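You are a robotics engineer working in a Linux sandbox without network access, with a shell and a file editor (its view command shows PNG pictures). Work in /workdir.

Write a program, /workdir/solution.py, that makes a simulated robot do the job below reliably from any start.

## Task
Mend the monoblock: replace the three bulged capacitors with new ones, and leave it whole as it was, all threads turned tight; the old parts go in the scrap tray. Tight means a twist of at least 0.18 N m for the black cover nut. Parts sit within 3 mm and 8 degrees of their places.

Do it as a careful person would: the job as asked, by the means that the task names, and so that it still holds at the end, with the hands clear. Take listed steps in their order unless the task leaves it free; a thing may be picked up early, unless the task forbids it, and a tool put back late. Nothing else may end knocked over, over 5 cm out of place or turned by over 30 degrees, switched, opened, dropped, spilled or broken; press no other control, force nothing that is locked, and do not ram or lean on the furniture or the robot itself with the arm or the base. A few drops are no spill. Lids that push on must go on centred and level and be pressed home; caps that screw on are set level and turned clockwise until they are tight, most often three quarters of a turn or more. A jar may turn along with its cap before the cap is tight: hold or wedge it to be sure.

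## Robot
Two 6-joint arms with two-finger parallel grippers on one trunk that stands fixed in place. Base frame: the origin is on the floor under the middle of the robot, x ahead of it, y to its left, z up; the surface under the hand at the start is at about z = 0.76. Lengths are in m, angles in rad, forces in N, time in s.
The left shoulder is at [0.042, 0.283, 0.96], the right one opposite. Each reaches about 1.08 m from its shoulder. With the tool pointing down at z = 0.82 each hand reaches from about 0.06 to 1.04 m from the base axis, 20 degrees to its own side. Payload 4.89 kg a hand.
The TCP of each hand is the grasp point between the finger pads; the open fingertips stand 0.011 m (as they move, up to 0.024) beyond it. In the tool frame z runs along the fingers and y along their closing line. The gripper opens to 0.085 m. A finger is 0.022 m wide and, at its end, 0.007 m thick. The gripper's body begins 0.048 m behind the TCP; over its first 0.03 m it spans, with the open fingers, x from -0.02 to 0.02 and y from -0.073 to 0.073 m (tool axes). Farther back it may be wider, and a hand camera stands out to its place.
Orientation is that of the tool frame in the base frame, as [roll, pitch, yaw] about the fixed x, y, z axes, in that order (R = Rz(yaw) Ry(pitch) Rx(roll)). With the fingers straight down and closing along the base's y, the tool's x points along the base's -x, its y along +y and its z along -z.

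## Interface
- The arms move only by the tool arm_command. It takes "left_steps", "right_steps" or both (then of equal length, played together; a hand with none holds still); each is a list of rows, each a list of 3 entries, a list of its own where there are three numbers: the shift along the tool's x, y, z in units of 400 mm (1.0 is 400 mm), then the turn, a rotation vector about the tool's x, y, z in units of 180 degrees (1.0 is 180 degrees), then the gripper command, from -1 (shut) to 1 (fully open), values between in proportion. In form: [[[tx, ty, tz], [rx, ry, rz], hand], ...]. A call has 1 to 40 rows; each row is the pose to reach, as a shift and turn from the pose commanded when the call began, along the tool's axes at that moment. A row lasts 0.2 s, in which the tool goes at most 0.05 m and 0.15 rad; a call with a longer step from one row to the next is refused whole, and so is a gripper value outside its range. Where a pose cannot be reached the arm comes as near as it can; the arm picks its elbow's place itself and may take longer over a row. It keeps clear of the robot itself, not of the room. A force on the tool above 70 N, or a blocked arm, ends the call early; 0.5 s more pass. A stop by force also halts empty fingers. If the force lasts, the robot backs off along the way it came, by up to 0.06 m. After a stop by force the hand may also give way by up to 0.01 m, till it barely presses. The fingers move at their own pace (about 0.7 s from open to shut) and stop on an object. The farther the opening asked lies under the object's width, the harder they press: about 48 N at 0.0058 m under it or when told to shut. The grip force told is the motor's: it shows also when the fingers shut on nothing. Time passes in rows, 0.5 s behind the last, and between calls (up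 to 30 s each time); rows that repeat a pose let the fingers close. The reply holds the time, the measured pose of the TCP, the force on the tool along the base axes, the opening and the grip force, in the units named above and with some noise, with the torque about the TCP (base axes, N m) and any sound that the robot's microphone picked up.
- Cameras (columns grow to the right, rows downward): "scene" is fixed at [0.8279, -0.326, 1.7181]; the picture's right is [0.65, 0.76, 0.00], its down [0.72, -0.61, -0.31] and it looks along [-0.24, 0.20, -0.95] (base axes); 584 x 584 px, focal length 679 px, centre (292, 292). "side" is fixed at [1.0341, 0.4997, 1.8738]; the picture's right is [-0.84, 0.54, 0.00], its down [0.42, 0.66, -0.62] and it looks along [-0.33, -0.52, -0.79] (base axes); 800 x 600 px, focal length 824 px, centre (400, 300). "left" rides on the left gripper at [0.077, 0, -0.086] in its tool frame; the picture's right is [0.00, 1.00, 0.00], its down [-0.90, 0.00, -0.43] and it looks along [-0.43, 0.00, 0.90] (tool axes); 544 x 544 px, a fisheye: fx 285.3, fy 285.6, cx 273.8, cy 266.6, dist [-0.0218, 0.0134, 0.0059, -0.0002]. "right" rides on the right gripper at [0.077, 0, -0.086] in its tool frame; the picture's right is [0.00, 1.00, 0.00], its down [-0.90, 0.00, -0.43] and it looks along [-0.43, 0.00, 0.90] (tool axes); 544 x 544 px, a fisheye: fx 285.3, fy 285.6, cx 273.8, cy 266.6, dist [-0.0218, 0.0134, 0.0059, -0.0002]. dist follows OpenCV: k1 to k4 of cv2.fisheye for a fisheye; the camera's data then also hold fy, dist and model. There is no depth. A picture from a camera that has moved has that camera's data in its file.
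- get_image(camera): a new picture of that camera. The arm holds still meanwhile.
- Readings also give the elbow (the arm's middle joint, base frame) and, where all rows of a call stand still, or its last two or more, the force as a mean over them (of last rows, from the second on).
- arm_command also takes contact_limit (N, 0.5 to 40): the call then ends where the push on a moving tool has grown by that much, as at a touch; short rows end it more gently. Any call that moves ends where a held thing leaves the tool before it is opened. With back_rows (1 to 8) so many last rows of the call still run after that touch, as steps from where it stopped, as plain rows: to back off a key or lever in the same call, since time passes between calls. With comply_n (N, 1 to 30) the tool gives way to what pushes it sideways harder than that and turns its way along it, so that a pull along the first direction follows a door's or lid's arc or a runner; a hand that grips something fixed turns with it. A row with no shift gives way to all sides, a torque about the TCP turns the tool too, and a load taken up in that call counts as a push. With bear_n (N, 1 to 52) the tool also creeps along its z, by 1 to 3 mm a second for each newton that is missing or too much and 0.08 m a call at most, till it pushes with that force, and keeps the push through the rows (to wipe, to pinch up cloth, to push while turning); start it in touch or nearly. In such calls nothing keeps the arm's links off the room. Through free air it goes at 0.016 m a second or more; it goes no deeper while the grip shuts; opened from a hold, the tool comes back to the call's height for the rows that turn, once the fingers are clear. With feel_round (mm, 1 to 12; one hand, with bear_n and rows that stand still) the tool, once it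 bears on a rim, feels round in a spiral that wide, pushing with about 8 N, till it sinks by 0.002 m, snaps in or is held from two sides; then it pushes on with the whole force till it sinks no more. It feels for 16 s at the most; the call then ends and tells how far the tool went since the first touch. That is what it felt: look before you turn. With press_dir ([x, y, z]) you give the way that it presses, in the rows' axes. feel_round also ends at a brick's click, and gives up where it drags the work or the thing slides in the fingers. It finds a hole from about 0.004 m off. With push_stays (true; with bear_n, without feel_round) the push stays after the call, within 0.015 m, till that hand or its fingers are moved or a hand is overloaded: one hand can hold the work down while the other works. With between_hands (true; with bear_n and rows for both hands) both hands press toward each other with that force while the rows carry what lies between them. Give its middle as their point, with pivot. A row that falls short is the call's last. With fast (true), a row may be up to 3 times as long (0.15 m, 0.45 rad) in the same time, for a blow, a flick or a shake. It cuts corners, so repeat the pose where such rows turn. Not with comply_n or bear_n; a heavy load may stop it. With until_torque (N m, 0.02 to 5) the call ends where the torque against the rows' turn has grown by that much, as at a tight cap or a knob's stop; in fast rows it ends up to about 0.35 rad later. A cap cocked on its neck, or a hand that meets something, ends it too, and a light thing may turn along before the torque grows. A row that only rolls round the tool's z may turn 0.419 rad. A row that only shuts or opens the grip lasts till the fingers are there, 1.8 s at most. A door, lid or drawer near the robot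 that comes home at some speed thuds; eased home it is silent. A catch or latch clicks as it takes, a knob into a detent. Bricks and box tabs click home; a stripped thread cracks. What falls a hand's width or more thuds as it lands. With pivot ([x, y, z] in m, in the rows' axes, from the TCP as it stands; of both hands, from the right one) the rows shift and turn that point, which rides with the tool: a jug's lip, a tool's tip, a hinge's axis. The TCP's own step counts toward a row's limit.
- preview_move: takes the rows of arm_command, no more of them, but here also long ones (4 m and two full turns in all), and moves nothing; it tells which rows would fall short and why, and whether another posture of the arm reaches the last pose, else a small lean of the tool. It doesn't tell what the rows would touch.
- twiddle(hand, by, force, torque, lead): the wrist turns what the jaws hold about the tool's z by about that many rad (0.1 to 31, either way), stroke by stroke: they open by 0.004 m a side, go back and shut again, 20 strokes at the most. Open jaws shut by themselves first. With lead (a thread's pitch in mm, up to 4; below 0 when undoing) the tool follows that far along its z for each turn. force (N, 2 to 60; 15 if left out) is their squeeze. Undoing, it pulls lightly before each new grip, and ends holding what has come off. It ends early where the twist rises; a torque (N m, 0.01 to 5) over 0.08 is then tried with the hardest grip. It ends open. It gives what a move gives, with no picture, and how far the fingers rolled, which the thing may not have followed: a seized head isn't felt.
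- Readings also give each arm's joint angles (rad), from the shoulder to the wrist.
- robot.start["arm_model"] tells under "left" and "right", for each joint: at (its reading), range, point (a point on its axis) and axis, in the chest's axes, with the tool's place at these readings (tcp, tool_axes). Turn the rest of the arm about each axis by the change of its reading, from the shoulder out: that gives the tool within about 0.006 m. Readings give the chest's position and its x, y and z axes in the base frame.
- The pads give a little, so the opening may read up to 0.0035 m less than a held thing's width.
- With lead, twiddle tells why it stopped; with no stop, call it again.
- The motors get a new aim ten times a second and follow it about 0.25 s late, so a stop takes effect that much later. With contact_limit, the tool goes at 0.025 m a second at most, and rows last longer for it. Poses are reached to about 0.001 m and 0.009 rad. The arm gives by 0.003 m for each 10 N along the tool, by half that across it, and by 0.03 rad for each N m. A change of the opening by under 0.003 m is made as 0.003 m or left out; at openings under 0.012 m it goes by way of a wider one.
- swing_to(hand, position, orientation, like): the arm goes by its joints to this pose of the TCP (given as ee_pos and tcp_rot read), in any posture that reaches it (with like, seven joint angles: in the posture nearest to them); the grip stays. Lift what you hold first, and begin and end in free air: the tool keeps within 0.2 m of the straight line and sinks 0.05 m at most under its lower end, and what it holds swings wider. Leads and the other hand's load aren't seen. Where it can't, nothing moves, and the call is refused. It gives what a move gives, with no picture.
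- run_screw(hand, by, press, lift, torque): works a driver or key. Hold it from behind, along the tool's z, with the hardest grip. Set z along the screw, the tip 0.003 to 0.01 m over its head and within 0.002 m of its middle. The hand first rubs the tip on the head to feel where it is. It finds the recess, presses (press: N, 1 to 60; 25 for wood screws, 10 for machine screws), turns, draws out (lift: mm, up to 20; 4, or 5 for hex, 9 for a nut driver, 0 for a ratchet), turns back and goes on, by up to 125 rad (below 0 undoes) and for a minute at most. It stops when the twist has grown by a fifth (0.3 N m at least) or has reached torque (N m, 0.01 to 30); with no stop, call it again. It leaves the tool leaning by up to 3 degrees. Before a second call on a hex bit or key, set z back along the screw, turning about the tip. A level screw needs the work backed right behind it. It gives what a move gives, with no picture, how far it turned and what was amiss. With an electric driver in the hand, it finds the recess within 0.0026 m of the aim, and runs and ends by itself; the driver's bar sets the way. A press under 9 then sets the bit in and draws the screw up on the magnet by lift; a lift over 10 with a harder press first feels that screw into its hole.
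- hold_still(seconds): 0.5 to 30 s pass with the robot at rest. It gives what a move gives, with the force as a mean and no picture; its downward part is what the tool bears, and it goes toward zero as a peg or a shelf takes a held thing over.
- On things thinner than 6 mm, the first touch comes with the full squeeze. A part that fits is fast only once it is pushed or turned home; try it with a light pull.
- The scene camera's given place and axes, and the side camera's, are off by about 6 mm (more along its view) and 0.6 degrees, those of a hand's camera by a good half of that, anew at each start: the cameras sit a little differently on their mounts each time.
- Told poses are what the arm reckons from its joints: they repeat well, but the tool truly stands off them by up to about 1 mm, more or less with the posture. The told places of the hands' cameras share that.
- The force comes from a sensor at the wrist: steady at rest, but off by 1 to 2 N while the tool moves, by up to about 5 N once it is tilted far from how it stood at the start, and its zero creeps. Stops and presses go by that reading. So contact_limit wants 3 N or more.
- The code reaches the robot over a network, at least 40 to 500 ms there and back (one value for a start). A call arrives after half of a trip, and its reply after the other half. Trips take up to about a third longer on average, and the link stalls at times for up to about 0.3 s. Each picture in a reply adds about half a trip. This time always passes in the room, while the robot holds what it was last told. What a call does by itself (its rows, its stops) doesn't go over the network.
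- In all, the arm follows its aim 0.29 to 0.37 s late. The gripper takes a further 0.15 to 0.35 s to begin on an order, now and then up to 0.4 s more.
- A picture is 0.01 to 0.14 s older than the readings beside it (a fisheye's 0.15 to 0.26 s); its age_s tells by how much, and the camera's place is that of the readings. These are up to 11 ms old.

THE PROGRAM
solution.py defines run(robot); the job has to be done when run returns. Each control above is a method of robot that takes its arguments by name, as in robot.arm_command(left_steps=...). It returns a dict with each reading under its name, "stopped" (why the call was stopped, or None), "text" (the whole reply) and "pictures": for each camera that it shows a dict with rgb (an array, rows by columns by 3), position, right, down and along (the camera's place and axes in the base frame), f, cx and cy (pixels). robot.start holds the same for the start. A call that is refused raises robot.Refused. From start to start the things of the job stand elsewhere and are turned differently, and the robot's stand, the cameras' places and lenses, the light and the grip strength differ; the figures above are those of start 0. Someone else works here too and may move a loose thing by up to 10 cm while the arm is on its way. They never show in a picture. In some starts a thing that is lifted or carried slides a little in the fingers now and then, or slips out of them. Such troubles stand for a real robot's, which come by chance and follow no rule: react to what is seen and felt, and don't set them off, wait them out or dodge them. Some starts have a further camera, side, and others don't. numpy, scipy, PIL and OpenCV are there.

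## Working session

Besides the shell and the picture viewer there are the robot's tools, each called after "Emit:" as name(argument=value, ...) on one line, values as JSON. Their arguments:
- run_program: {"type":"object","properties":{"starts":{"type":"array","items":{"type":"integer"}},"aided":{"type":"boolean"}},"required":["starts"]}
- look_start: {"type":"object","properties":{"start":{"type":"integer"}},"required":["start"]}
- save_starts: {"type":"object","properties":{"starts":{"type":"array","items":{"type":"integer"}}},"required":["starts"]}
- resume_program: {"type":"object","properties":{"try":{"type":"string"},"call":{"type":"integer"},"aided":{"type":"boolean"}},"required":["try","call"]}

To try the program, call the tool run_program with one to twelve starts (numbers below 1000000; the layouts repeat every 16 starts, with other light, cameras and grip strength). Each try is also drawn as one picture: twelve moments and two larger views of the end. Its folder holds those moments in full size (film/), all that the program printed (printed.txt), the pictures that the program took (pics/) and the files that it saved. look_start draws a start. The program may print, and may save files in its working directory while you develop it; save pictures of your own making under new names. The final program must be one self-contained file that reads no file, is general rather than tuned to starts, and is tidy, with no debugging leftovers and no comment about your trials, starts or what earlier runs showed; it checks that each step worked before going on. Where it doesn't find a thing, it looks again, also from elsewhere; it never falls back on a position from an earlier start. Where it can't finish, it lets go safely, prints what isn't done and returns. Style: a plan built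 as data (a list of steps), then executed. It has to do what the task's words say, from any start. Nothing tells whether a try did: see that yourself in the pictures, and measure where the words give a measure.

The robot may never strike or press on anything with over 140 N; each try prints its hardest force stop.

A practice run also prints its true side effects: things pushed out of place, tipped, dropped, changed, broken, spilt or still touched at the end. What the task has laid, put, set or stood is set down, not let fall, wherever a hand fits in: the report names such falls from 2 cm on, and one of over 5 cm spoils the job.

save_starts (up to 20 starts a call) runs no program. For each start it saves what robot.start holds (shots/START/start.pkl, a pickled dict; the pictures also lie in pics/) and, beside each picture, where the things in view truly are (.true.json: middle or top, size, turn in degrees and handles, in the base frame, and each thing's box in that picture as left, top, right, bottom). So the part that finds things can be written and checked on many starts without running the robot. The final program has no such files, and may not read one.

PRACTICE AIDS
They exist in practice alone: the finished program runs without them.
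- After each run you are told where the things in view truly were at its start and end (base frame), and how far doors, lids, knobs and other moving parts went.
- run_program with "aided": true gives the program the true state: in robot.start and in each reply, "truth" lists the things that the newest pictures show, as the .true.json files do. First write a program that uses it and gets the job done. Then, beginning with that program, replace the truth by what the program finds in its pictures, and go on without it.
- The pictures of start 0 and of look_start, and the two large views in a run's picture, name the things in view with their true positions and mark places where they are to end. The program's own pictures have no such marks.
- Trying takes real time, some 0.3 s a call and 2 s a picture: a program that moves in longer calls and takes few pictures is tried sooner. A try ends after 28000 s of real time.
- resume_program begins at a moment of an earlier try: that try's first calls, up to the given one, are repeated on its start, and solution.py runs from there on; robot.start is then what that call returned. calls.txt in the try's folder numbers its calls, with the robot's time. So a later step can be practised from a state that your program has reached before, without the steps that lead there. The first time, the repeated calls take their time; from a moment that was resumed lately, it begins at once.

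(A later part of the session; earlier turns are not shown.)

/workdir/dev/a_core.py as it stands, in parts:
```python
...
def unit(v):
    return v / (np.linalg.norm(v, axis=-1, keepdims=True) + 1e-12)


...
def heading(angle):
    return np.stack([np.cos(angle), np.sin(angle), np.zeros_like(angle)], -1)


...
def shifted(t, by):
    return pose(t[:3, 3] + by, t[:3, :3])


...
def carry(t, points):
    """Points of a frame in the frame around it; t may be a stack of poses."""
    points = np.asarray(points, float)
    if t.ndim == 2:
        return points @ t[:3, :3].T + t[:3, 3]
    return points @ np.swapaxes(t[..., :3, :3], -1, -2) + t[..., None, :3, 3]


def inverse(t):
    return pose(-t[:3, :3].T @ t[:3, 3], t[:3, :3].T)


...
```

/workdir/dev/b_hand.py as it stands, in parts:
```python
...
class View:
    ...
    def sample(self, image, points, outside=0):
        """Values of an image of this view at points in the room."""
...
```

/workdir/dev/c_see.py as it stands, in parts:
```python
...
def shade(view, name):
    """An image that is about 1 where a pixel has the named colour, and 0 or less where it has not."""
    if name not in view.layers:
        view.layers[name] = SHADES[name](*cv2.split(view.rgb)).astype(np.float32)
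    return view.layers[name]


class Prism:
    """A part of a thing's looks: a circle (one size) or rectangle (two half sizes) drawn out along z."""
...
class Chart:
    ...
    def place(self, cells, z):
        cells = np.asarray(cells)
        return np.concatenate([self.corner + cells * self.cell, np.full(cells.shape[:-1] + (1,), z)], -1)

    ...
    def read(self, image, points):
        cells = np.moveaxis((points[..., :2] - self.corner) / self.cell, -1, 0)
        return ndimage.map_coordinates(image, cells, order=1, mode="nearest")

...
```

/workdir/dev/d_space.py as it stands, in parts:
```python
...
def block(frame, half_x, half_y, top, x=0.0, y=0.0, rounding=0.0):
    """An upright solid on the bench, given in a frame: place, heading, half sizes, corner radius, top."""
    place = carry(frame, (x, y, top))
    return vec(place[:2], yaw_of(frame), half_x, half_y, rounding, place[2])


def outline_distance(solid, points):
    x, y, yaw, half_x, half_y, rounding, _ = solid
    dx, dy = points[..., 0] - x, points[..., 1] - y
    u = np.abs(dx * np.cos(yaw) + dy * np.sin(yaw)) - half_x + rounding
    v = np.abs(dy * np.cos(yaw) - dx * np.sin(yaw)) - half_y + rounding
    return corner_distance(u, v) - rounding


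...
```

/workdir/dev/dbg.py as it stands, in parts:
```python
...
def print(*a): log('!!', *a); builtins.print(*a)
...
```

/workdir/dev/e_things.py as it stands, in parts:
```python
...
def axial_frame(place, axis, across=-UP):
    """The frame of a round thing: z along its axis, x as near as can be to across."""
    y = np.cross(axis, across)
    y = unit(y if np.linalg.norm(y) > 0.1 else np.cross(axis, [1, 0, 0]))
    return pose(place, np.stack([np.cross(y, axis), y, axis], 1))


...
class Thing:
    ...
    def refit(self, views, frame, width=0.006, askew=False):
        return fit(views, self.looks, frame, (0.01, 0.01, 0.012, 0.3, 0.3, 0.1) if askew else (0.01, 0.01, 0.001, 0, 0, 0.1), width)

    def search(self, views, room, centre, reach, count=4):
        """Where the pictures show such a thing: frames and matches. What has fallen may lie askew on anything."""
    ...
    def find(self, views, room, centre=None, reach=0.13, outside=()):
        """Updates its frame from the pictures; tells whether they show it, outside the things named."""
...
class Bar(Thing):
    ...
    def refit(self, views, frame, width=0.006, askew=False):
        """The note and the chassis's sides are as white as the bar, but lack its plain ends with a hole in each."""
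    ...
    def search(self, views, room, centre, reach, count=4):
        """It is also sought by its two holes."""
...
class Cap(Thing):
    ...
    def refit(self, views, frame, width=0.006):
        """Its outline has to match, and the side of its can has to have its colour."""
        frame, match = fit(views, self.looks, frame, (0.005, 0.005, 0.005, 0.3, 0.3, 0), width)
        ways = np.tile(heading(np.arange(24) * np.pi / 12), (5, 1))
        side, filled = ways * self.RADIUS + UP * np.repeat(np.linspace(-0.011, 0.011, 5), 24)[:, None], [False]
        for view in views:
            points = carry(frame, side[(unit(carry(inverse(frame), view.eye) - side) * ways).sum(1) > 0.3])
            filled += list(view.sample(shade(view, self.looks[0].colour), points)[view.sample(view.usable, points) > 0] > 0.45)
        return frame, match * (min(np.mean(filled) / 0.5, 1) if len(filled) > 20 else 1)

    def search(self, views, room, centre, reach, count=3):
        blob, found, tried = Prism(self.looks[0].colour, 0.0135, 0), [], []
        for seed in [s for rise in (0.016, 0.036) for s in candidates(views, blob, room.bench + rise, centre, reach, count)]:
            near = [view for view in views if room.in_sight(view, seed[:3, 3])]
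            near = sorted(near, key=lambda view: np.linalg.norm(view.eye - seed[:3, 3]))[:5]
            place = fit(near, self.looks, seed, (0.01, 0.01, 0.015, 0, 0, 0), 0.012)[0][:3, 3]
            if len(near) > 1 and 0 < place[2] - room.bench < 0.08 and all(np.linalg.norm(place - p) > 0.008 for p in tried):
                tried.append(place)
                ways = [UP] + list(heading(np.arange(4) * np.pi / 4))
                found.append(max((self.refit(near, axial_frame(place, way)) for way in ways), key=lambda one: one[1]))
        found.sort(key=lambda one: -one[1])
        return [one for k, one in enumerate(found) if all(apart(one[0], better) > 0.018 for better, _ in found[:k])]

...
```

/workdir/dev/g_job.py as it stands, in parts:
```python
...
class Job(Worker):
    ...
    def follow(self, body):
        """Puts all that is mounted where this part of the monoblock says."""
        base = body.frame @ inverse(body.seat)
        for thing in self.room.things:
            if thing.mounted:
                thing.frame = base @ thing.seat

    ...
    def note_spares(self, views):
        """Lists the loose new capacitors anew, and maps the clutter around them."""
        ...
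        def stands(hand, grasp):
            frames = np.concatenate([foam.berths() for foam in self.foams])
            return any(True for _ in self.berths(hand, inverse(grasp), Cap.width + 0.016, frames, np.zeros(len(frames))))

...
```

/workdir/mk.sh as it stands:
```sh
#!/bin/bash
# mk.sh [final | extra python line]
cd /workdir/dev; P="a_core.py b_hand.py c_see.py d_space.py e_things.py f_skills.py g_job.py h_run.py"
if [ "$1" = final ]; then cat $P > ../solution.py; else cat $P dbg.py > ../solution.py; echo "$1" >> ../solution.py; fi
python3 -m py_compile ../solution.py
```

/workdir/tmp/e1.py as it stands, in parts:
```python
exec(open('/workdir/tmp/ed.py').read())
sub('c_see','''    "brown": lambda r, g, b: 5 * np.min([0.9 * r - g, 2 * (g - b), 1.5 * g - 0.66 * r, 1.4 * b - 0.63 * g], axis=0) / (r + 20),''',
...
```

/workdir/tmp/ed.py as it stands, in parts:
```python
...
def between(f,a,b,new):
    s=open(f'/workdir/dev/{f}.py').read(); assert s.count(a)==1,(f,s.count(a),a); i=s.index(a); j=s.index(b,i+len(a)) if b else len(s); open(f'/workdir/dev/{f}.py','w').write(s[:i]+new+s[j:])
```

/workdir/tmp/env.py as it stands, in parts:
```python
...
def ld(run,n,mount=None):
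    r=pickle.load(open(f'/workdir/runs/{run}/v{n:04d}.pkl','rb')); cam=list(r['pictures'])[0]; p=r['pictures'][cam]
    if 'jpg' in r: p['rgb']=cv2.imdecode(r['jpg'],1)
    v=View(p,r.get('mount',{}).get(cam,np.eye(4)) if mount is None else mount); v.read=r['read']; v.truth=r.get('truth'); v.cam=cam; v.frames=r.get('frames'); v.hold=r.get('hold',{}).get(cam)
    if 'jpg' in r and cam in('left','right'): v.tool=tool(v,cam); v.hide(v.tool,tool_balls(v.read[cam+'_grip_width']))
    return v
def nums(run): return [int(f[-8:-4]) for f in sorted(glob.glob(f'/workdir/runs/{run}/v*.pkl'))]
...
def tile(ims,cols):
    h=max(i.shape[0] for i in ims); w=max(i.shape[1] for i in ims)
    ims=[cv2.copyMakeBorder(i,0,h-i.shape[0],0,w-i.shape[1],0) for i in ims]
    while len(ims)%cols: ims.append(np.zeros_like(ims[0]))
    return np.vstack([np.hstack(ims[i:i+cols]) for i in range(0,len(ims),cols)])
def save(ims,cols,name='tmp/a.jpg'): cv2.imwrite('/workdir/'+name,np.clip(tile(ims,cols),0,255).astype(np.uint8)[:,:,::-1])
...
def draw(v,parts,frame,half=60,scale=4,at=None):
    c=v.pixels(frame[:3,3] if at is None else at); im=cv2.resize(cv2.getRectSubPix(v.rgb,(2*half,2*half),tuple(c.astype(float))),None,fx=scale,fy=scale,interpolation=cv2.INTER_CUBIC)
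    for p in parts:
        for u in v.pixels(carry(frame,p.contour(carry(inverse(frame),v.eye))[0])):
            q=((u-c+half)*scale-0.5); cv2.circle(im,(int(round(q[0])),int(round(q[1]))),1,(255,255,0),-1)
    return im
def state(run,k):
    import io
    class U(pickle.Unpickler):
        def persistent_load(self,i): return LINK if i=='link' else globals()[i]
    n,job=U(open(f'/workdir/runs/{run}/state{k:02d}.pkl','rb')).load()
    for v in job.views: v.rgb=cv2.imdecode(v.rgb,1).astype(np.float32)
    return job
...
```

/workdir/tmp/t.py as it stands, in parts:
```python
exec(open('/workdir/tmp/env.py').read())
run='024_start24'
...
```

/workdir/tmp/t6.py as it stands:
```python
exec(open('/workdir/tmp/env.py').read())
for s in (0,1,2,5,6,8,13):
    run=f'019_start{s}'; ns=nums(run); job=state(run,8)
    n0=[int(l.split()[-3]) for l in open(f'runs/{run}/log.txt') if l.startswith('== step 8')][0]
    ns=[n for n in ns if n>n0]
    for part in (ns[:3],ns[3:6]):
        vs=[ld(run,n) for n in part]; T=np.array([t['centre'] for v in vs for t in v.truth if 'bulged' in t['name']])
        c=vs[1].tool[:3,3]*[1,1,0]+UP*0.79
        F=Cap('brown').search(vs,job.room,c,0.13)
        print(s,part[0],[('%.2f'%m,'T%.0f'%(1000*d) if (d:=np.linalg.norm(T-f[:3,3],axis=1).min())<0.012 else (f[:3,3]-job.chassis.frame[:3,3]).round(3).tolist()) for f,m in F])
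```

```bash
cd /workdir && ./mk.sh; n=$(grep -n 'does not sit home' runs/024_start30/log.txt | head -1 | cut -d: -f1); sed -n "$((n-28)),$((n+30))p" runs/024_start30/log.txt | cut -c1-230
```

```text
   [516] 1036.1 R n11 0.8181 -0.0812 0.8893 y-1.582 F -0.3 -0.3 0.0 Tz 0.01 w 0.0248 29.5  
   [517] pic right
   [518] 1038.9 R n6 0.8181 -0.0810 0.8893 y0.418 F -0.6 -1.0 0.0 Tz 0.03 w 0.0248 29.3  
   [519] pic right
   [520] 1041.7 R n6 0.8182 -0.0810 0.8897 y2.416 F -0.2 -0.6 -0.2 Tz 0.01 w 0.0248 29.5  
   [521] pic right
   locate right chassis<0.7982 -0.0877 0.7727 y1.7 z[ 0. -0.  1.]> [0.022 0.    0.037] ->  
   [522] 1048.6 R n25 0.8177 -0.0854 0.8501 y-0.494 F -0.1 -0.5 0.0 Tz 0.06 w 0.0248 29.3  
   [523] pic right
   hold new capacitor match 0.58 shift [-0.43  0.05  0.45] turn [-0.    0.18  0.  ]
   [524] 1050.5 R n1 0.8178 -0.0854 0.8500 y-0.494 F -0.1 -0.4 0.0 Tz 0.06 w 0.0248 29.7  
   [525] 1052.1 R n3 0.8180 -0.0853 0.8388 y-0.494 F -0.4 -0.9 0.1 Tz 0.07 w 0.0248 29.2 {'contact_limit': 5} 
   [526] 1053.5 R n2 0.8169 -0.0862 0.8388 y-0.494 F -0.3 -0.2 0.0 Tz 0.04 w 0.0248 30.1  
   [527] 1055.0 R n2 0.8174 -0.0850 0.8379 y-0.494 F 0.2 -0.2 0.0 Tz 0.01 w 0.0248 29.6  
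   [528] 1056.4 R n2 0.8171 -0.0855 0.8388 y-0.494 F 0.1 -0.2 -0.1 Tz 0.03 w 0.0248 29.3  
   [529] 1058.8 R n14 0.8170 -0.0855 0.8321 y-0.494 F -0.3 -0.7 1.2 Tz 0.03 w 0.0248 29.7 {'contact_limit': 3.0} ["stopped in row 8 (right hand): the force on the tool changed by as much as was asked; the commanded pose now lies o
   lower right <0.8202 -0.0870 0.8097 y91.7 z[-0.  0. -1.]> 0.0070 -> 0.0055 
   [530] 1064.2 R n3 0.8184 -0.0851 0.8252 y-0.513 F 0.4 -0.5 1.8 Tz 0.05 w 0.0248 29.5 {'bear_n': 30, 'feel_round': 3} ['the right tool went since the first touch: [0.0016, 0.0003, -0.007]', 'heard: snap', 'stopped in row 3 (righ
   [531] 1065.5 R n1 0.8184 -0.0852 0.8252 y-0.514 F 0.0 -0.4 0.2 Tz 0.05 w 0.0248 29.4  
   [532] 1067.1 R n1 0.8184 -0.0852 0.8242 y-0.514 F 0.0 -0.3 0.4 Tz 0.07 w 0.0372 0.0  
   [533] 1068.7 R n3 0.8156 -0.0834 0.8648 y-0.514 F -0.1 -0.3 0.4 Tz 0.06 w 0.0376 0.1  
   [534] 1071.8 R n10 0.8202 -0.0869 0.8842 y-1.585 F -0.5 -0.4 -0.1 Tz 0.05 w 0.0853 0.2  
   [535] pic right
   [536] 1074.7 R n6 0.8207 -0.0868 0.8844 y0.418 F -0.6 -0.2 -0.2 Tz 0.02 w 0.0853 0.0  
   [537] pic right
   [538] 1077.4 R n6 0.8207 -0.0867 0.8844 y2.414 F -0.7 -0.5 0.0 Tz 0.05 w 0.0853 0.1  
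   [539] pic right
   locate right chassis<0.7982 -0.0878 0.7725 y1.7 z[ 0. -0.  1.]> [0.022 0.    0.052] ->  
!! fit a new capacitor: a new capacitor does not sit home
   [540] 1079.9 R n2 0.8207 -0.0868 0.8589 y2.412 F -0.6 -0.1 0.4 Tz 0.04 w 0.0853 0.1  
   [541] pic right
   [542] 1082.7 R n6 0.8207 -0.0867 0.8592 y0.412 F -0.1 -0.2 0.4 Tz 0.03 w 0.0853 0.1  
   [543] pic right
   [544] 1085.4 R n6 0.8207 -0.0867 0.8590 y-1.589 F -0.3 -0.5 0.8 Tz 0.02 w 0.0853 0.1  
   [545] pic right
   locate right new capacitor<0.8202 -0.0859 0.8099 y91.7 z[ 0.04 -0.02 -1.  ]> ->  
   read_stripe <0.8199 -0.0859 0.8098 y0.0 z[ 0. -0. -1.]> -> <0.8199 -0.0859 0.8098 y92.9 z[ 0. -0. -1.]> 
   examine -> (new capacitor<0.8199 -0.0859 0.8098 y92.9 z[ 0. -0. -1.]> True) 
   [546] 1088.1 R n2 0.8207 -0.0867 0.8834 y-1.587 F -0.5 -0.8 -0.2 Tz 0.04 w 0.0853 0.1  
   [547] pic right
   [548] 1090.9 R n6 0.8210 -0.0876 0.8845 y0.416 F 0.0 -0.5 0.2 Tz 0.05 w 0.0853 0.0  
   [549] pic right
   [550] 1093.6 R n6 0.8212 -0.0874 0.8837 y2.413 F -0.1 -0.3 0.1 Tz 0.04 w 0.0853 0.0  
   [551] pic right
   locate right chassis<0.7982 -0.0877 0.7724 y1.7 z[ 0. -0.  1.]> [0.022 0.    0.052] ->  
   socket 0.0000 -> <0.0220 0.0000 0.0370 y90.0 z[-0. -0. -1.]> 
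   choose new capacitor<0.8199 -0.0859 0.8098 y92.9 z[ 0. -0. -1.]> arr192 arr192 -> (right <-0.0010 -0.0010 -0.0166 y-135.0 z[0.04 0.04 1.  ]> 0.0380) cpu 0.2
   [552] 1098.4 R n13 0.8180 -0.0888 0.8659 y0.840 F -0.4 -0.7 0.3 Tz 0.04 w 0.0384 0.2  
   [553] pic right
   sight new capacitor<0.8199 -0.0859 0.8098 y92.9 z[ 0. -0. -1.]> -> <0.8199 -0.0853 0.8098 y92.9 z[ 0. -0. -1.]> m0.55
   [554] 1100.6 R n2 0.8191 -0.0881 0.8479 y0.842 F -0.1 -0.4 0.4 Tz 0.05 w 0.0384 0.0 {'contact_limit': 5} 
   [555] 1102.0 R n2 0.8177 -0.0878 0.8479 y0.842 F -0.2 -0.7 0.2 Tz 0.05 w 0.0384 0.1  
   [556] 1104.6 R n8 0.8188 -0.0874 0.8264 y0.842 F -0.3 -0.3 0.3 Tz 0.04 w 0.0384 0.1 {'contact_limit': 4.0} 
   [557] 1107.2 R n1 0.8191 -0.0873 0.8269 y0.840 F 2.8 -1.9 0.5 Tz 0.04 w 0.0252 29.9  
   [558] 1109.3 R n5 0.8187 -0.0872 0.8441 y0.840 F -1.4 -0.8 -13.3 Tz 0.04 w 0.0248 29.4 {'contact_limit': 15} 
   [559] 1111.4 R n5 0.8203 -0.0873 0.8290 y0.840 F 3.4 -0.9 -6.4 Tz 0.02 w 0.0248 29.2 {'contact_limit': 15} 
!! fit a new capacitor: the new capacitor does not come free
   [560] 1112.7 R n1 0.8204 -0.0873 0.8291 y0.840 F 2.3 0.8 -9.5 Tz 0.02 w 0.0248 29.2  
   [561] 1114.3 R n1 0.8195 -0.0878 0.8291 y0.840 F -0.2 -0.4 0.0 Tz 0.03 w 0.0328 0.0  
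```

```bash
cd /workdir && cat > tmp/t5.py <<'EOF'
exec(open('/workdir/tmp/env.py').read())
# match and fill of capacitors seen in circles (three successive views of one hand), at their true places
def fill(cap,views,frame):
    ways = np.tile(heading(np.arange(24) * np.pi / 12), (5, 1))
    side, out = ways * cap.RADIUS + UP * np.repeat(np.linspace(-0.011, 0.011, 5), 24)[:, None], []
    for view in views:
        points = carry(frame, side[(unit(carry(inverse(frame), view.eye) - side) * ways).sum(1) > 0.3])
        s=view.sample(shade(view, cap.looks[0].colour), points)[view.sample(view.usable, points) > 0]
        out.append((len(s),round(float(np.mean(s>0.45)),2) if len(s) else -1, round(float(np.median(s)),2) if len(s) else -1))
    return out
for run in sys.argv[1:]:
    ns=nums(run); S=set(ns); last=-9
    for n in ns:
        if n>40 and n+2 in S and n+4 in S and n>last+4:
            last=n; v0=ld(run,n); t=v0.tool
            for x in v0.truth:
                if 'capacitor' in x['name'] and np.linalg.norm(np.array(x['centre'][:2])-t[:2,3])<0.02 and x['centre'][2]>0.795:
                    views=[v0,ld(run,n+2),ld(run,n+4)]; cap=Cap('blue' if 'new' in x['name'] else 'brown')
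                    f0=axial_frame(np.array(x['centre'])+UP*0.0035,-UP)
                    f,m=fit(views,cap.looks,f0,(0.005,0.005,0.005,0.3,0.3,0),0.006); m2=cap.refit(views,f0)[1]
                    print(run,n,x['name'][:3],x['centre'],'raw %.2f now %.2f off %.1f'%(m,m2,1000*np.linalg.norm((f-f0)[:3,3])),fill(cap,views,f))
EOF
python3 tmp/t5.py 024_start30 024_start31 024_start27
```

```text
024_start30 215 bul [0.81, -0.018, 0.806] raw 0.40 now 0.00 off 1.0 [(22, 0.0, -1.0), (21, 0.0, -0.4), (15, 0.0, -0.24)]
024_start30 259 bul [0.81, -0.06, 0.806] raw 0.38 now 0.00 off 0.8 [(18, 0.0, -0.27), (18, 0.0, -0.28), (22, 0.0, -1.08)]
024_start30 304 bul [0.81, -0.102, 0.806] raw 0.37 now 0.00 off 0.7 [(25, 0.0, -1.5), (17, 0.0, -0.39), (18, 0.0, -0.29)]
024_start30 414 new [0.808, -0.288, 0.796] raw 0.44 now 0.25 off 0.8 [(21, 0.14, -0.53), (26, 0.65, 0.65), (28, 0.07, -0.5)]
024_start30 420 new [0.808, -0.288, 0.796] raw 0.49 now 0.49 off 0.7 [(8, 0.0, -0.98), (0, -1, -1), (0, -1, -1)]
024_start30 426 new [0.808, -0.288, 0.796] raw 0.44 now 0.28 off 0.6 [(21, 0.14, -0.61), (28, 0.61, 0.73), (27, 0.15, -0.57)]
024_start30 446 new [0.81, -0.018, 0.846] raw 0.24 now 0.08 off 1.1 [(30, 0.43, -0.15), (25, 0.0, -0.47), (26, 0.0, -0.63)]
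024_start30 466 new [0.818, -0.039, 0.805] raw 0.58 now 0.36 off 0.7 [(20, 0.0, -0.43), (16, 0.88, 0.73), (21, 0.19, 0.34)]
024_start30 497 new [0.808, -0.289, 0.796] raw 0.47 now 0.28 off 0.8 [(22, 0.14, -0.64), (27, 0.59, 0.71), (28, 0.14, -0.56)]
024_start30 515 new [0.819, -0.081, 0.83] raw 0.21 now 0.10 off 2.3 [(34, 0.65, 0.87), (22, 0.0, -0.51), (30, 0.0, -0.49)]
024_start30 535 new [0.82, -0.086, 0.806] raw 0.58 now 0.13 off 0.3 [(20, 0.0, -0.24), (7, 0.86, 0.68), (26, 0.0, 0.3)]
024_start30 541 new [0.82, -0.086, 0.806] raw 0.55 now 0.47 off 0.4 [(30, 0.4, 0.41), (22, 0.86, 0.77), (26, 0.12, -0.2)]
024_start30 547 new [0.82, -0.086, 0.806] raw 0.57 now 0.23 off 0.2 [(20, 0.0, -0.27), (13, 0.85, 0.7), (26, 0.04, 0.3)]
024_start30 624 new [0.808, -0.27, 0.796] raw 0.43 now 0.23 off 1.1 [(21, 0.14, -0.61), (26, 0.58, 0.66), (28, 0.07, -0.53)]
024_start30 630 new [0.808, -0.27, 0.796] raw 0.51 now 0.51 off 0.6 [(6, 0.0, -1.01), (0, -1, -1), (2, 0.0, -0.64)]
024_start30 636 new [0.808, -0.27, 0.796] raw 0.46 now 0.27 off 1.2 [(21, 0.14, -0.65), (27, 0.63, 0.74), (29, 0.1, -0.43)]
024_start30 642 new [0.822, -0.086, 0.808] raw 0.59 now 0.42 off 1.0 [(25, 0.08, 0.3), (23, 0.87, 0.71), (13, 0.0, -0.42)]
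024_start30 654 new [0.827, -0.09, 0.805] raw 0.56 now 0.56 off 2.1 [(27, 0.74, 0.8), (13, 0.0, -0.43), (22, 0.82, 0.72)]
024_start30 654 new [0.822, -0.086, 0.842] raw 0.24 now 0.21 off 1.8 [(32, 0.69, 0.85), (25, 0.32, -0.28), (30, 0.3, -0.13)]
024_start30 703 new [0.808, -0.271, 0.796] raw 0.44 now 0.28 off 0.5 [(21, 0.14, -0.62), (26, 0.65, 0.64), (27, 0.15, -0.58)]
024_start30 709 new [0.827, -0.09, 0.806] raw 0.59 now 0.28 off 0.6 [(24, 0.0, 0.29), (17, 0.82, 0.69), (18, 0.0, -0.39)]
024_start30 722 new [0.835, -0.089, 0.805] raw 0.53 now 0.53 off 2.2 [(16, 0.81, 0.79), (3, 0.0, -0.4), (26, 0.88, 0.69)]
024_start30 722 new [0.827, -0.09, 0.842] raw 0.32 now 0.32 off 0.6 [(25, 0.72, 0.89), (25, 0.24, -0.5), (30, 0.67, 0.67)]
024_start30 825 new [0.732, -0.245, 0.824] raw 0.30 now 0.26 off 0.8 [(0, -1, -1), (25, 0.52, 0.46), (15, 0.33, -0.29)]
024_start30 842 new [0.835, -0.089, 0.805] raw 0.60 now 0.52 off 1.2 [(28, 0.21, -0.3), (30, 0.87, 0.77), (21, 0.14, 0.37)]
024_start30 848 new [0.835, -0.089, 0.805] raw 0.60 now 0.28 off 1.2 [(22, 0.0, 0.29), (16, 0.88, 0.71), (21, 0.0, -0.38)]
024_start31 189 bul [0.76, -0.01, 0.806] raw 0.04 now 0.00 off 0.9 [(2, 0.0, -0.09), (23, 0.0, -0.5), (25, 0.0, -0.5)]
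024_start31 224 bul [0.76, 0.032, 0.806] raw 0.28 now 0.00 off 1.9 [(23, 0.0, -1.27), (30, 0.0, -1.15), (9, 0.0, -0.47)]
024_start31 270 bul [0.76, -0.01, 0.806] raw 0.33 now 0.00 off 1.5 [(25, 0.0, -0.5), (20, 0.0, -0.89), (21, 0.0, -1.36)]
024_start31 315 bul [0.76, -0.052, 0.806] raw 0.27 now 0.00 off 1.7 [(24, 0.0, -1.84), (29, 0.0, -1.02), (9, 0.0, -0.52)]
024_start31 377 new [0.758, -0.163, 0.796] raw 0.49 now 0.26 off 0.9 [(18, 0.0, -0.14), (26, 0.42, 0.17), (29, 0.31, -0.35)]
024_start31 411 new [0.76, 0.031, 0.806] raw 0.54 now 0.37 off 1.3 [(20, 0.0, 0.2), (22, 0.91, 0.68), (25, 0.12, -0.14)]
024_start31 442 new [0.758, -0.162, 0.796] raw 0.48 now 0.28 off 1.3 [(22, 0.0, -0.15), (28, 0.46, 0.29), (31, 0.35, -0.34)]
024_start31 473 new [0.76, -0.01, 0.806] raw 0.56 now 0.35 off 0.6 [(26, 0.08, 0.31), (22, 0.86, 0.6), (17, 0.0, -0.14)]
024_start31 530 new [0.759, -0.163, 0.796] raw 0.46 now 0.25 off 1.3 [(20, 0.0, -0.16), (27, 0.44, 0.3), (27, 0.3, -0.35)]
024_start31 536 new [0.759, -0.163, 0.796] raw 0.50 now 0.20 off 1.4 [(15, 0.13, -0.38), (9, 0.33, 0.24), (0, -1, -1)]
024_start31 542 new [0.759, -0.163, 0.796] raw 0.53 now 0.53 off 1.7 [(0, -1, -1), (0, -1, -1), (0, -1, -1)]
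024_start31 548 new [0.759, -0.163, 0.796] raw 0.45 now 0.26 off 1.3 [(32, 0.34, -0.32), (28, 0.46, 0.31), (21, 0.0, -0.15)]
024_start31 652 new [0.758, -0.239, 0.796] raw 0.44 now 0.24 off 1.7 [(30, 0.13, -0.42), (29, 0.55, 0.62), (23, 0.13, -0.27)]
024_start31 658 new [0.758, -0.239, 0.796] raw 0.49 now 0.49 off 1.7 [(0, -1, -1), (4, 0.75, 0.58), (10, 0.0, -0.53)]
024_start31 664 new [0.758, -0.239, 0.796] raw 0.42 now 0.26 off 1.7 [(30, 0.23, -0.34), (28, 0.54, 0.64), (24, 0.17, -0.27)]
024_start31 692 new [0.76, -0.053, 0.805] raw 0.50 now 0.26 off 0.7 [(27, 0.0, 0.2), (19, 0.89, 0.59), (20, 0.0, -0.13)]
024_start31 750 new [0.76, -0.053, 0.805] raw 0.52 now 0.23 off 0.9 [(24, 0.0, -0.09), (21, 0.71, 0.59), (22, 0.0, 0.25)]
024_start31 756 new [0.76, -0.053, 0.805] raw 0.54 now 0.54 off 0.6 [(8, 0.0, 0.15), (1, 1.0, 0.63), (4, 0.0, -0.13)]
024_start31 762 new [0.76, -0.053, 0.805] raw 0.54 now 0.26 off 0.8 [(20, 0.0, -0.12), (19, 0.74, 0.58), (27, 0.07, 0.26)]
024_start31 768 new [0.76, -0.053, 0.805] raw 0.55 now 0.33 off 0.5 [(26, 0.12, 0.25), (21, 0.81, 0.59), (20, 0.0, -0.11)]
024_start31 787 new [0.761, -0.055, 0.808] raw 0.56 now 0.35 off 1.0 [(25, 0.12, 0.27), (22, 0.86, 0.62), (22, 0.0, -0.09)]
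024_start31 793 new [0.761, -0.055, 0.808] raw 0.56 now 0.31 off 1.1 [(23, 0.0, -0.09), (22, 0.82, 0.62), (24, 0.04, 0.25)]
024_start31 820 new [0.761, -0.056, 0.806] raw 0.53 now 0.32 off 1.3 [(19, 0.0, 0.19), (22, 0.82, 0.65), (25, 0.08, -0.1)]
024_start31 827 new [0.761, -0.014, 0.806] raw 0.53 now 0.53 off 1.0 [(25, 0.56, 0.59), (15, 0.8, 0.65), (17, 0.88, 0.58)]
024_start27 319 bul [0.91, -0.11, 0.806] raw 0.31 now 0.00 off 1.7 [(17, 0.0, -1.65), (19, 0.0, -0.17), (29, 0.0, -0.57)]
024_start27 361 bul [0.91, -0.152, 0.806] raw 0.30 now 0.00 off 1.9 [(18, 0.0, -1.95), (18, 0.0, -0.2), (30, 0.0, -0.58)]
024_start27 424 new [0.908, -0.339, 0.796] raw 0.51 now 0.43 off 1.0 [(26, 0.35, 0.12), (29, 0.62, 0.8), (28, 0.29, 0.01)]
024_start27 458 new [0.91, -0.069, 0.806] raw 0.60 now 0.54 off 1.3 [(15, 0.07, 0.35), (30, 0.9, 0.87), (21, 0.1, -0.07)]
024_start27 520 new [0.816, -0.241, 0.804] raw 0.24 now 0.16 off 3.0 [(35, 0.34, -0.26), (0, -1, -1), (0, -1, -1)]
024_start27 526 new [0.911, -0.309, 0.815] raw 0.25 now 0.17 off 5.9 [(0, -1, -1), (36, 0.36, 0.01), (0, -1, -1)]
024_start27 541 new [0.908, -0.339, 0.796] raw 0.51 now 0.51 off 1.0 [(30, 0.17, -0.71), (29, 0.76, 0.84), (23, 1.0, 0.92)]
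024_start27 574 new [0.91, -0.11, 0.806] raw 0.65 now 0.45 off 0.6 [(25, 0.16, 0.36), (21, 0.86, 0.8), (20, 0.05, -0.04)]
024_start27 608 new [0.908, -0.264, 0.796] raw 0.47 now 0.42 off 0.2 [(25, 0.28, -0.06), (25, 0.72, 0.81), (30, 0.37, 0.12)]
024_start27 637 new [0.888, -0.152, 0.807] raw 0.31 now 0.31 off 1.8 [(30, 0.7, 0.76), (0, -1, -1), (37, 0.59, 0.69)]
024_start27 747 new [0.786, -0.273, 0.803] raw 0.11 now 0.03 off 1.9 [(37, 0.27, -0.06), (0, -1, -1), (40, 0.0, -0.01)]
024_start27 821 new [0.908, -0.263, 0.796] raw 0.46 now 0.40 off 0.3 [(29, 0.38, 0.03), (25, 0.68, 0.83), (25, 0.24, -0.02)]
024_start27 852 new [0.91, -0.152, 0.806] raw 0.64 now 0.47 off 1.3 [(25, 0.28, 0.4), (20, 0.85, 0.77), (19, 0.0, -0.05)]
024_start27 858 new [0.91, -0.11, 0.806] raw 0.60 now 0.47 off 1.0 [(22, 0.0, -0.03), (24, 0.88, 0.76), (12, 0.17, 0.38)]
```

```bash
cd /workdir && cat > tmp/t.py <<'EOF'
exec(open('/workdir/tmp/env.py').read())
ims=[]
for run,n,c in (('024_start30',259,(0.81,-0.06,0.809)),('024_start31',315,(0.76,-0.052,0.809)),('024_start27',319,(0.91,-0.11,0.809))):
    views=[ld(run,n+k) for k in (0,2,4)]; cap=Cap('brown')
    f,m=fit(views,cap.looks,axial_frame(np.array(c),-UP),(0.005,0.005,0.005,0.3,0.3,0),0.006)
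    for v in views:
        ims.append(draw(v,cap.looks,f,40,4))
    v=views[1]; v.rgb=np.repeat(np.clip(shade(v,'brown'),0,1)[...,None]*255,3,2); ims.append(draw(v,[],f,40,4))
save(ims,4)
EOF
python3 tmp/t.py
```

```text
(no output)
```

View /workdir/tmp/a.jpg

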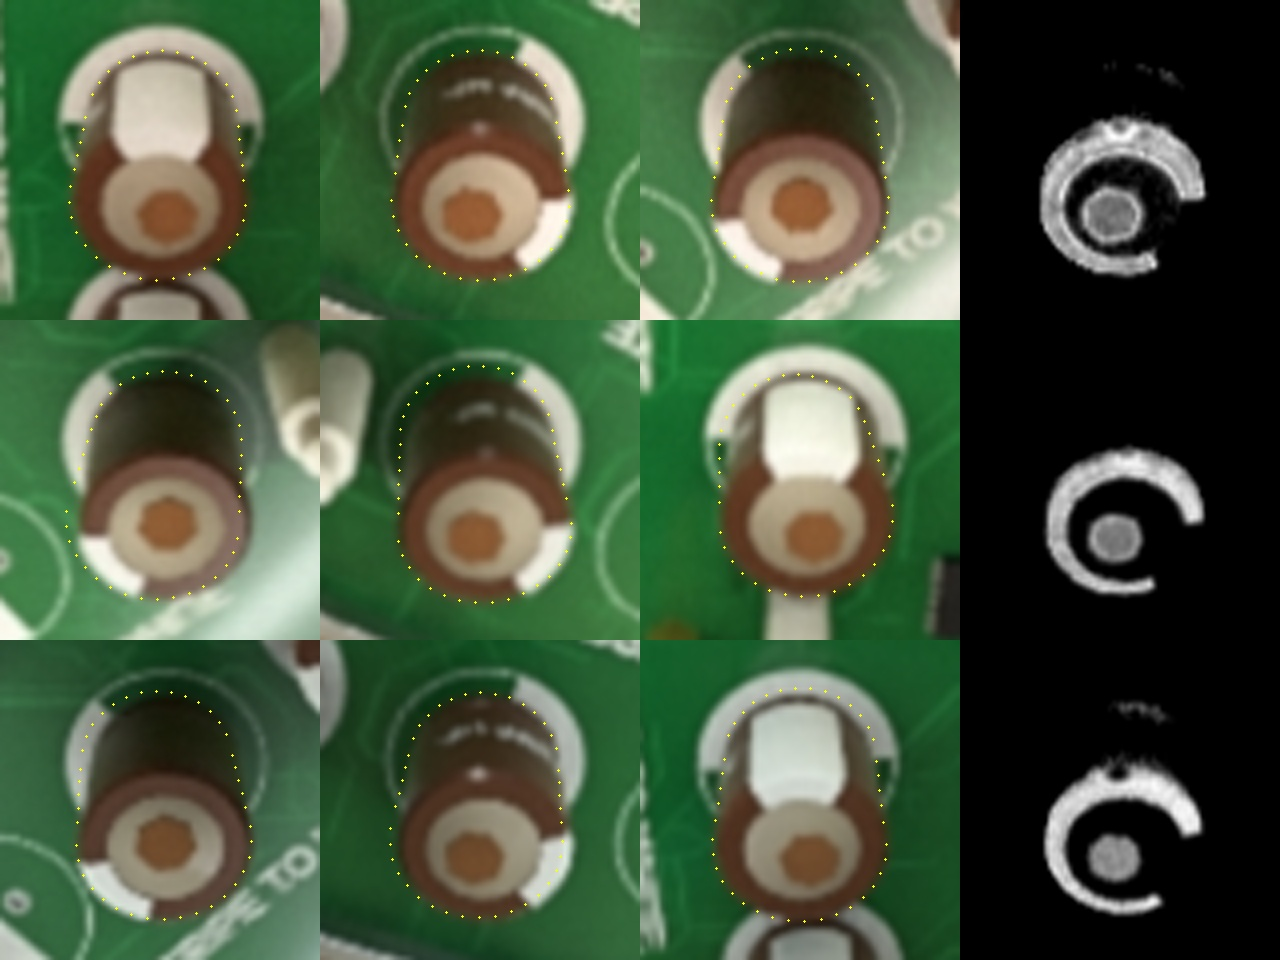

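```bash
cd /workdir && cp -r dev dev_bak3 && cat > tmp/e6.py <<'EOF'
exec(open('/workdir/tmp/ed.py').read())
between('e_things','''        """Its outline has to match, and the side of its can has to have its colour."""''','''    def search(self, views, room, centre, reach, count=3):''','''        """Its outline has to match, and what faces up has to have its colour. Of one that stands, the side is in shadow."""
        colour, slack = self.looks[0].colour, (0.005, 0.005, 0.005, 0.3, 0.3, 0)
        frame, match = fit(views, self.looks, frame, slack, width)
        ways, end = np.tile(heading(np.arange(24) * np.pi / 12), (5, 1)), UP * np.sign(frame[2, 2])
        skin = ways * self.RADIUS + UP * np.repeat(np.linspace(-0.011, 0.011, 5), 24)[:, None]
        if abs(frame[2, 2]) > 0.85:
            frame, match = fit(views, self.looks + [Prism(colour, self.RADIUS, end[2] * self.HALF)] * self.dark, frame, slack, 0.003)
            skin, ways = ways * 0.0107 + end * self.HALF, np.tile(end, (len(ways), 1))
        filled = [False]
        for view in views:
            shows = ((unit(carry(inverse(frame), view.eye) - skin) * ways).sum(1) > 0.3) & (ways @ frame[2, :3] > 0.2)
            points = carry(frame, skin[shows])
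            filled += list(view.sample(shade(view, colour), points)[view.sample(view.usable, points) > 0] > 0.45)
        return frame, match * (min(np.mean(filled) / 0.5, 1) if len(filled) > 20 else 1)

''')
EOF
cat tmp/ed.py; ls tmp/t6.py tmp/t7.py tmp/t8.py; cat tmp/t7.py | head -40
```

```text
def sub(f,a,b):
    s=open(f'/workdir/dev/{f}.py').read(); assert s.count(a)==1,(f,s.count(a),a); open(f'/workdir/dev/{f}.py','w').write(s.replace(a,b))
def between(f,a,b,new):
    s=open(f'/workdir/dev/{f}.py').read(); assert s.count(a)==1,(f,s.count(a),a); i=s.index(a); j=s.index(b,i+len(a)) if b else len(s); open(f'/workdir/dev/{f}.py','w').write(s[:i]+new+s[j:])
tmp/t6.py
tmp/t7.py
tmp/t8.py
exec(open('/workdir/tmp/env.py').read())
import re
# multi-seed hold check on all held things
K={'cover nut':lambda:Nut(),'cover':lambda:Cover(),'hold-down bar':lambda:Bar(),'new capacitor':lambda:Cap('blue'),'bulged capacitor':lambda:Cap('brown')}
for s in (1,2,5,6,8,11,13):
    run=f'019_start{s}'
    L=open(f'runs/{run}/log.txt').read().split('\n'); out={}
    for i,l in enumerate(L):
        if l.startswith('   hold '):
            n=int(re.match(r'\s*\[(\d+)\]',L[i-1]).group(1)); v=ld(run,n); th=K[v.hold[0]](); hold=v.hold[1]; slack=(0.003, 0.0002, 0.0015, 0.003, 0.04, 0.003)
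            known,*slid=(fit([v],th.held_looks(),v.tool@pose(sl)@hold,slack,0.006,v.tool[:3,:3]) for sl in ((0, 0, 0), (0, 0, 0.004), (0.003, 0, 0.002), (-0.003, 0, 0.002)))
            fr,m=max([known]+[o for o in slid if o[1]>known[1]+0.15],key=lambda o:o[1])
            d=((inverse(v.tool)@fr-hold)[[0,2],3]*1000)
            out.setdefault(v.hold[0],[]).append('%d'%(100*m)+('' if fr is known[0] else '*')+('(%d:%.1f,%.1f)'%(n,*d) if np.abs(d).max()>1.2 else ''))
    print(s,'; '.join(k[-6:]+' '+' '.join(v[:12]) for k,v in out.items()))
```

```bash
cd /workdir && python3 - <<'EOF'
s=open('tmp/e6.py').read()
s=s.replace("[Prism(colour, self.RADIUS, end[2] * self.HALF)] * self.dark, frame, slack, 0.003)","[Prism(colour, self.RADIUS, end[2] * self.HALF)], frame, slack, 0.003)")
s+='''
sub('e_things',"for rise in (0.016, 0.036) for s in","for rise in (0.016, 0.036, 0.056) for s in")
sub('e_things',"""    name = "job board"
    looks = [Prism("teal", (0.115, 0.37), 0, BOARD_HEIGHT, count=160)]
    shape = [(0.115, 0.37, BOARD_HEIGHT)]
""","""    \\"\\"\\"Its shape takes in the floor space before the bench, past either end, where furniture stands.\\"\\"\\"

    name = "job board"
    looks = [Prism("teal", (0.115, 0.37), 0, BOARD_HEIGHT, count=160)]
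    shape = [(0.115, 0.37, BOARD_HEIGHT)] + [(0.5, 0.4, 0.28, -0.75, y) for y in (-0.97, 0.97)]
""")
sub('d_space',"""    def floor(self, point, skip=()):""","""    def holds(self, point):
        \\"\\"\\"Whether a point is over the open part of the bench, the only place where things are sought.\\"\\"\\"
        return self.open_part is None or outline_distance(self.open_part, point) < 0

    def floor(self, point, skip=()):""")
sub('d_space',"self.chart, self.clutter, self.bare = None, [], []","self.chart, self.open_part, self.clutter, self.bare = None, None, [], []")
sub('e_things',"""        found = [(frame, match) for frame, match in found
                 if match > self.least_match and all(""","""        found = [(frame, match) for frame, match in found if match > self.least_match and room.holds(frame[:3, 3])
                 and all(""")
sub('g_job',"""        self.follow(self.cover)
        self.note_spares(self.views)""","""        room.open_part = block(self.board.frame, 0.195, 0.59, 0, 0.06)
        self.follow(self.cover)
        self.note_spares(self.views)""")
sub('e_things',"""            if len(near) > 1 and 0 < place[2] - room.bench < 0.08 and all(np.linalg.norm(place - p) > 0.008 for p in tried):
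""","""            new = all(np.linalg.norm(place - other) > 0.008 for other in tried)
            if new and len(near) > 1 and room.holds(place) and 0 < place[2] - room.bench < 0.08:
""")
'''
open('tmp/e6.py','w').write(s)
EOF
python3 tmp/e6.py && cat > tmp/t5.py <<'EOF'
exec(open('/workdir/tmp/env.py').read())
# find() of capacitors in logged circles against the truth
rng=np.random.default_rng(0); res={}
for run in sys.argv[1:]:
    ns=nums(run); S=set(ns); last=-9; job=state(run,2); room=job.room; room.open_part=block(job.board.frame,0.195,0.59,0,0.06); job.views=[]
    base=[t for t in room.things if not isinstance(t,Cap)]; seen=set()
    for n in ns:
        if n>40 and n+2 in S and n+4 in S and n>last+4:
            last=n; v0=ld(run,n); t=v0.tool
            if v0.hold: continue
            for th,(_,fr) in zip(base,[f for f in v0.frames if 'capacitor' not in f[0]]): th.frame=fr
            T=[x for x in v0.truth if 'capacitor' in x['name']]
            for x in T:
                key=(x['name'],tuple(np.round(x['centre'],2)))
                if key in seen or np.linalg.norm(np.array(x['centre'][:2])-t[:2,3])>(0.03 if 'new' in x['name'] else 0.05) or job.bar.frame is not None and job.bar.frame[2,3]>0.8: continue
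                seen.add(key)
                views=[v0,ld(run,n+2),ld(run,n+4)]; caps=[]
                for y in T:
                    c=Cap('blue' if 'new' in y['name'] else 'brown'); c.frame=axial_frame(np.array(y['centre']),-UP); caps.append(c)
                    if y is x: cap=c
                room.things=base+caps; cap.frame=shifted(cap.frame,vec(rng.normal(0,0.01,2),0.02))
                t0=time.time(); ok=cap.find(views,room); off=np.linalg.norm(cap.frame[:3,3]-x['centre'])
                m=cap.refit(views,cap.frame)[1] if ok else 0
                kind=(x['name'][:3],'stand' if x['centre'][2]>0.795 else 'lie')
                res.setdefault(kind,[]).append((ok and off<0.0055,m,time.time()-t0))
                if not(ok and off<0.0055): print(run,n,kind,x['centre'],ok,'off %.1f m %.2f'%(off*1000,m),cap.frame[:3,3],cap.frame[:3,2].round(2),flush=True)
for k,r in res.items():
    r=np.array(r); print(k,len(r),'good',int(r[:,0].sum()),'match pct',np.percentile(r[r[:,0]>0,1],[0,10,50]).round(2),'t %.1f'%r[:,2].mean())
EOF
(python3 tmp/t5.py 024_start30 024_start31 024_start27 021_start24 021_start28 > tmp/m1.txt 2>&1 & python3 tmp/t5.py 024_start24 024_start21 021_start0 021_start17 021_start18 020_start7 > tmp/m2.txt 2>&1; wait); cat tmp/m1.txt tmp/m2.txt
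```

```text
024_start30 215 ('bul', 'stand') [0.81, -0.06, 0.806] False off 21.0 m 0.00 [ 0.8164 -0.059   0.826 ] [-0. -0. -1.]
024_start30 259 ('bul', 'stand') [0.81, -0.102, 0.806] False off 21.0 m 0.00 [ 0.8046 -0.0984  0.826 ] [-0. -0. -1.]
024_start30 292 ('bul', 'lie') [0.735, -0.366, 0.789] True off 167.5 m 0.33 [ 0.6476 -0.2233  0.7965] [0.06 1.   0.07]
024_start30 338 ('bul', 'lie') [0.802, -0.417, 0.788] False off 24.7 m 0.00 [ 0.795  -0.4297  0.808 ] [-0. -0. -1.]
024_start31 224 ('bul', 'stand') [0.76, 0.032, 0.806] False off 21.1 m 0.00 [0.7535 0.0307 0.826 ] [-0. -0. -1.]
024_start31 224 ('bul', 'stand') [0.76, -0.01, 0.806] False off 26.2 m 0.00 [0.7678 0.0049 0.826 ] [-0. -0. -1.]
024_start31 270 ('bul', 'stand') [0.76, -0.052, 0.806] False off 28.1 m 0.00 [ 0.7474 -0.0369  0.826 ] [-0. -0. -1.]
024_start31 303 ('bul', 'lie') [0.711, -0.307, 0.789] False off 25.3 m 0.00 [ 0.7245 -0.2992  0.809 ] [-0. -0. -1.]
024_start27 307 ('bul', 'lie') [0.827, -0.441, 0.794] False off 28.7 m 0.00 [ 0.8428 -0.4278  0.814 ] [-0. -0. -1.]
024_start27 394 ('bul', 'lie') [0.873, -0.441, 0.794] False off 23.2 m 0.00 [ 0.883  -0.4472  0.814 ] [-0. -0. -1.]
Traceback (most recent call last):
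  File "/workdir/tmp/t5.py", line 5, in <module>
    ns=nums(run); S=set(ns); last=-9; job=state(run,2); room=job.room; room.open_part=block(job.board.frame,0.195,0.59,0,0.06); job.views=[]
                                          ~~~~~^^^^^^^
  File "<string>", line 38, in state
FileNotFoundError: [Errno 2] No such file or directory: '/workdir/runs/021_start24/state02.pkl'
024_start24 249 ('bul', 'lie') [0.819, -0.41, 0.789] False off 21.0 m 0.00 [ 0.8136 -0.4064  0.809 ] [-0. -0. -1.]
024_start24 340 ('bul', 'lie') [0.773, -0.418, 0.789] False off 24.7 m 0.00 [ 0.766  -0.4307  0.809 ] [-0. -0. -1.]
024_start24 611 ('new', 'lie') [0.721, -0.515, 0.776] False off 22.5 m 0.00 [ 0.7109 -0.5171  0.796 ] [-0. -0. -1.]
024_start24 648 ('bul', 'lie') [0.725, -0.413, 0.789] False off 20.8 m 0.00 [ 0.7234 -0.4076  0.809 ] [-0. -0. -1.]
024_start21 336 ('bul', 'lie') [0.78, -0.418, 0.788] False off 30.0 m 0.00 [ 0.798  -0.4048  0.808 ] [-0. -0. -1.]
021_start0 317 ('bul', 'lie') [0.683, -0.339, 0.789] False off 28.3 m 0.00 [ 0.6835 -0.319   0.809 ] [-0. -0. -1.]
021_start0 363 ('bul', 'lie') [0.729, -0.318, 0.789] False off 21.1 m 0.00 [ 0.7309 -0.3243  0.809 ] [-0. -0. -1.]
021_start0 552 ('new', 'lie') [0.7, -0.457, 0.772] True off 150.7 m 0.44 [ 0.6152 -0.5699  0.8246] [0.01 1.   0.01]
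021_start17 304 ('bul', 'lie') [0.683, -0.371, 0.789] False off 22.1 m 0.00 [ 0.6759 -0.3648  0.809 ] [-0. -0. -1.]
021_start17 391 ('bul', 'lie') [0.728, -0.418, 0.789] False off 20.1 m 0.00 [ 0.7272 -0.416   0.809 ] [-0. -0. -1.]
Traceback (most recent call last):
  File "/workdir/tmp/t5.py", line 5, in <module>
    ns=nums(run); S=set(ns); last=-9; job=state(run,2); room=job.room; room.open_part=block(job.board.frame,0.195,0.59,0,0.06); job.views=[]
                                          ~~~~~^^^^^^^
  File "<string>", line 38, in state
FileNotFoundError: [Errno 2] No such file or directory: '/workdir/runs/021_start18/state02.pkl'
```

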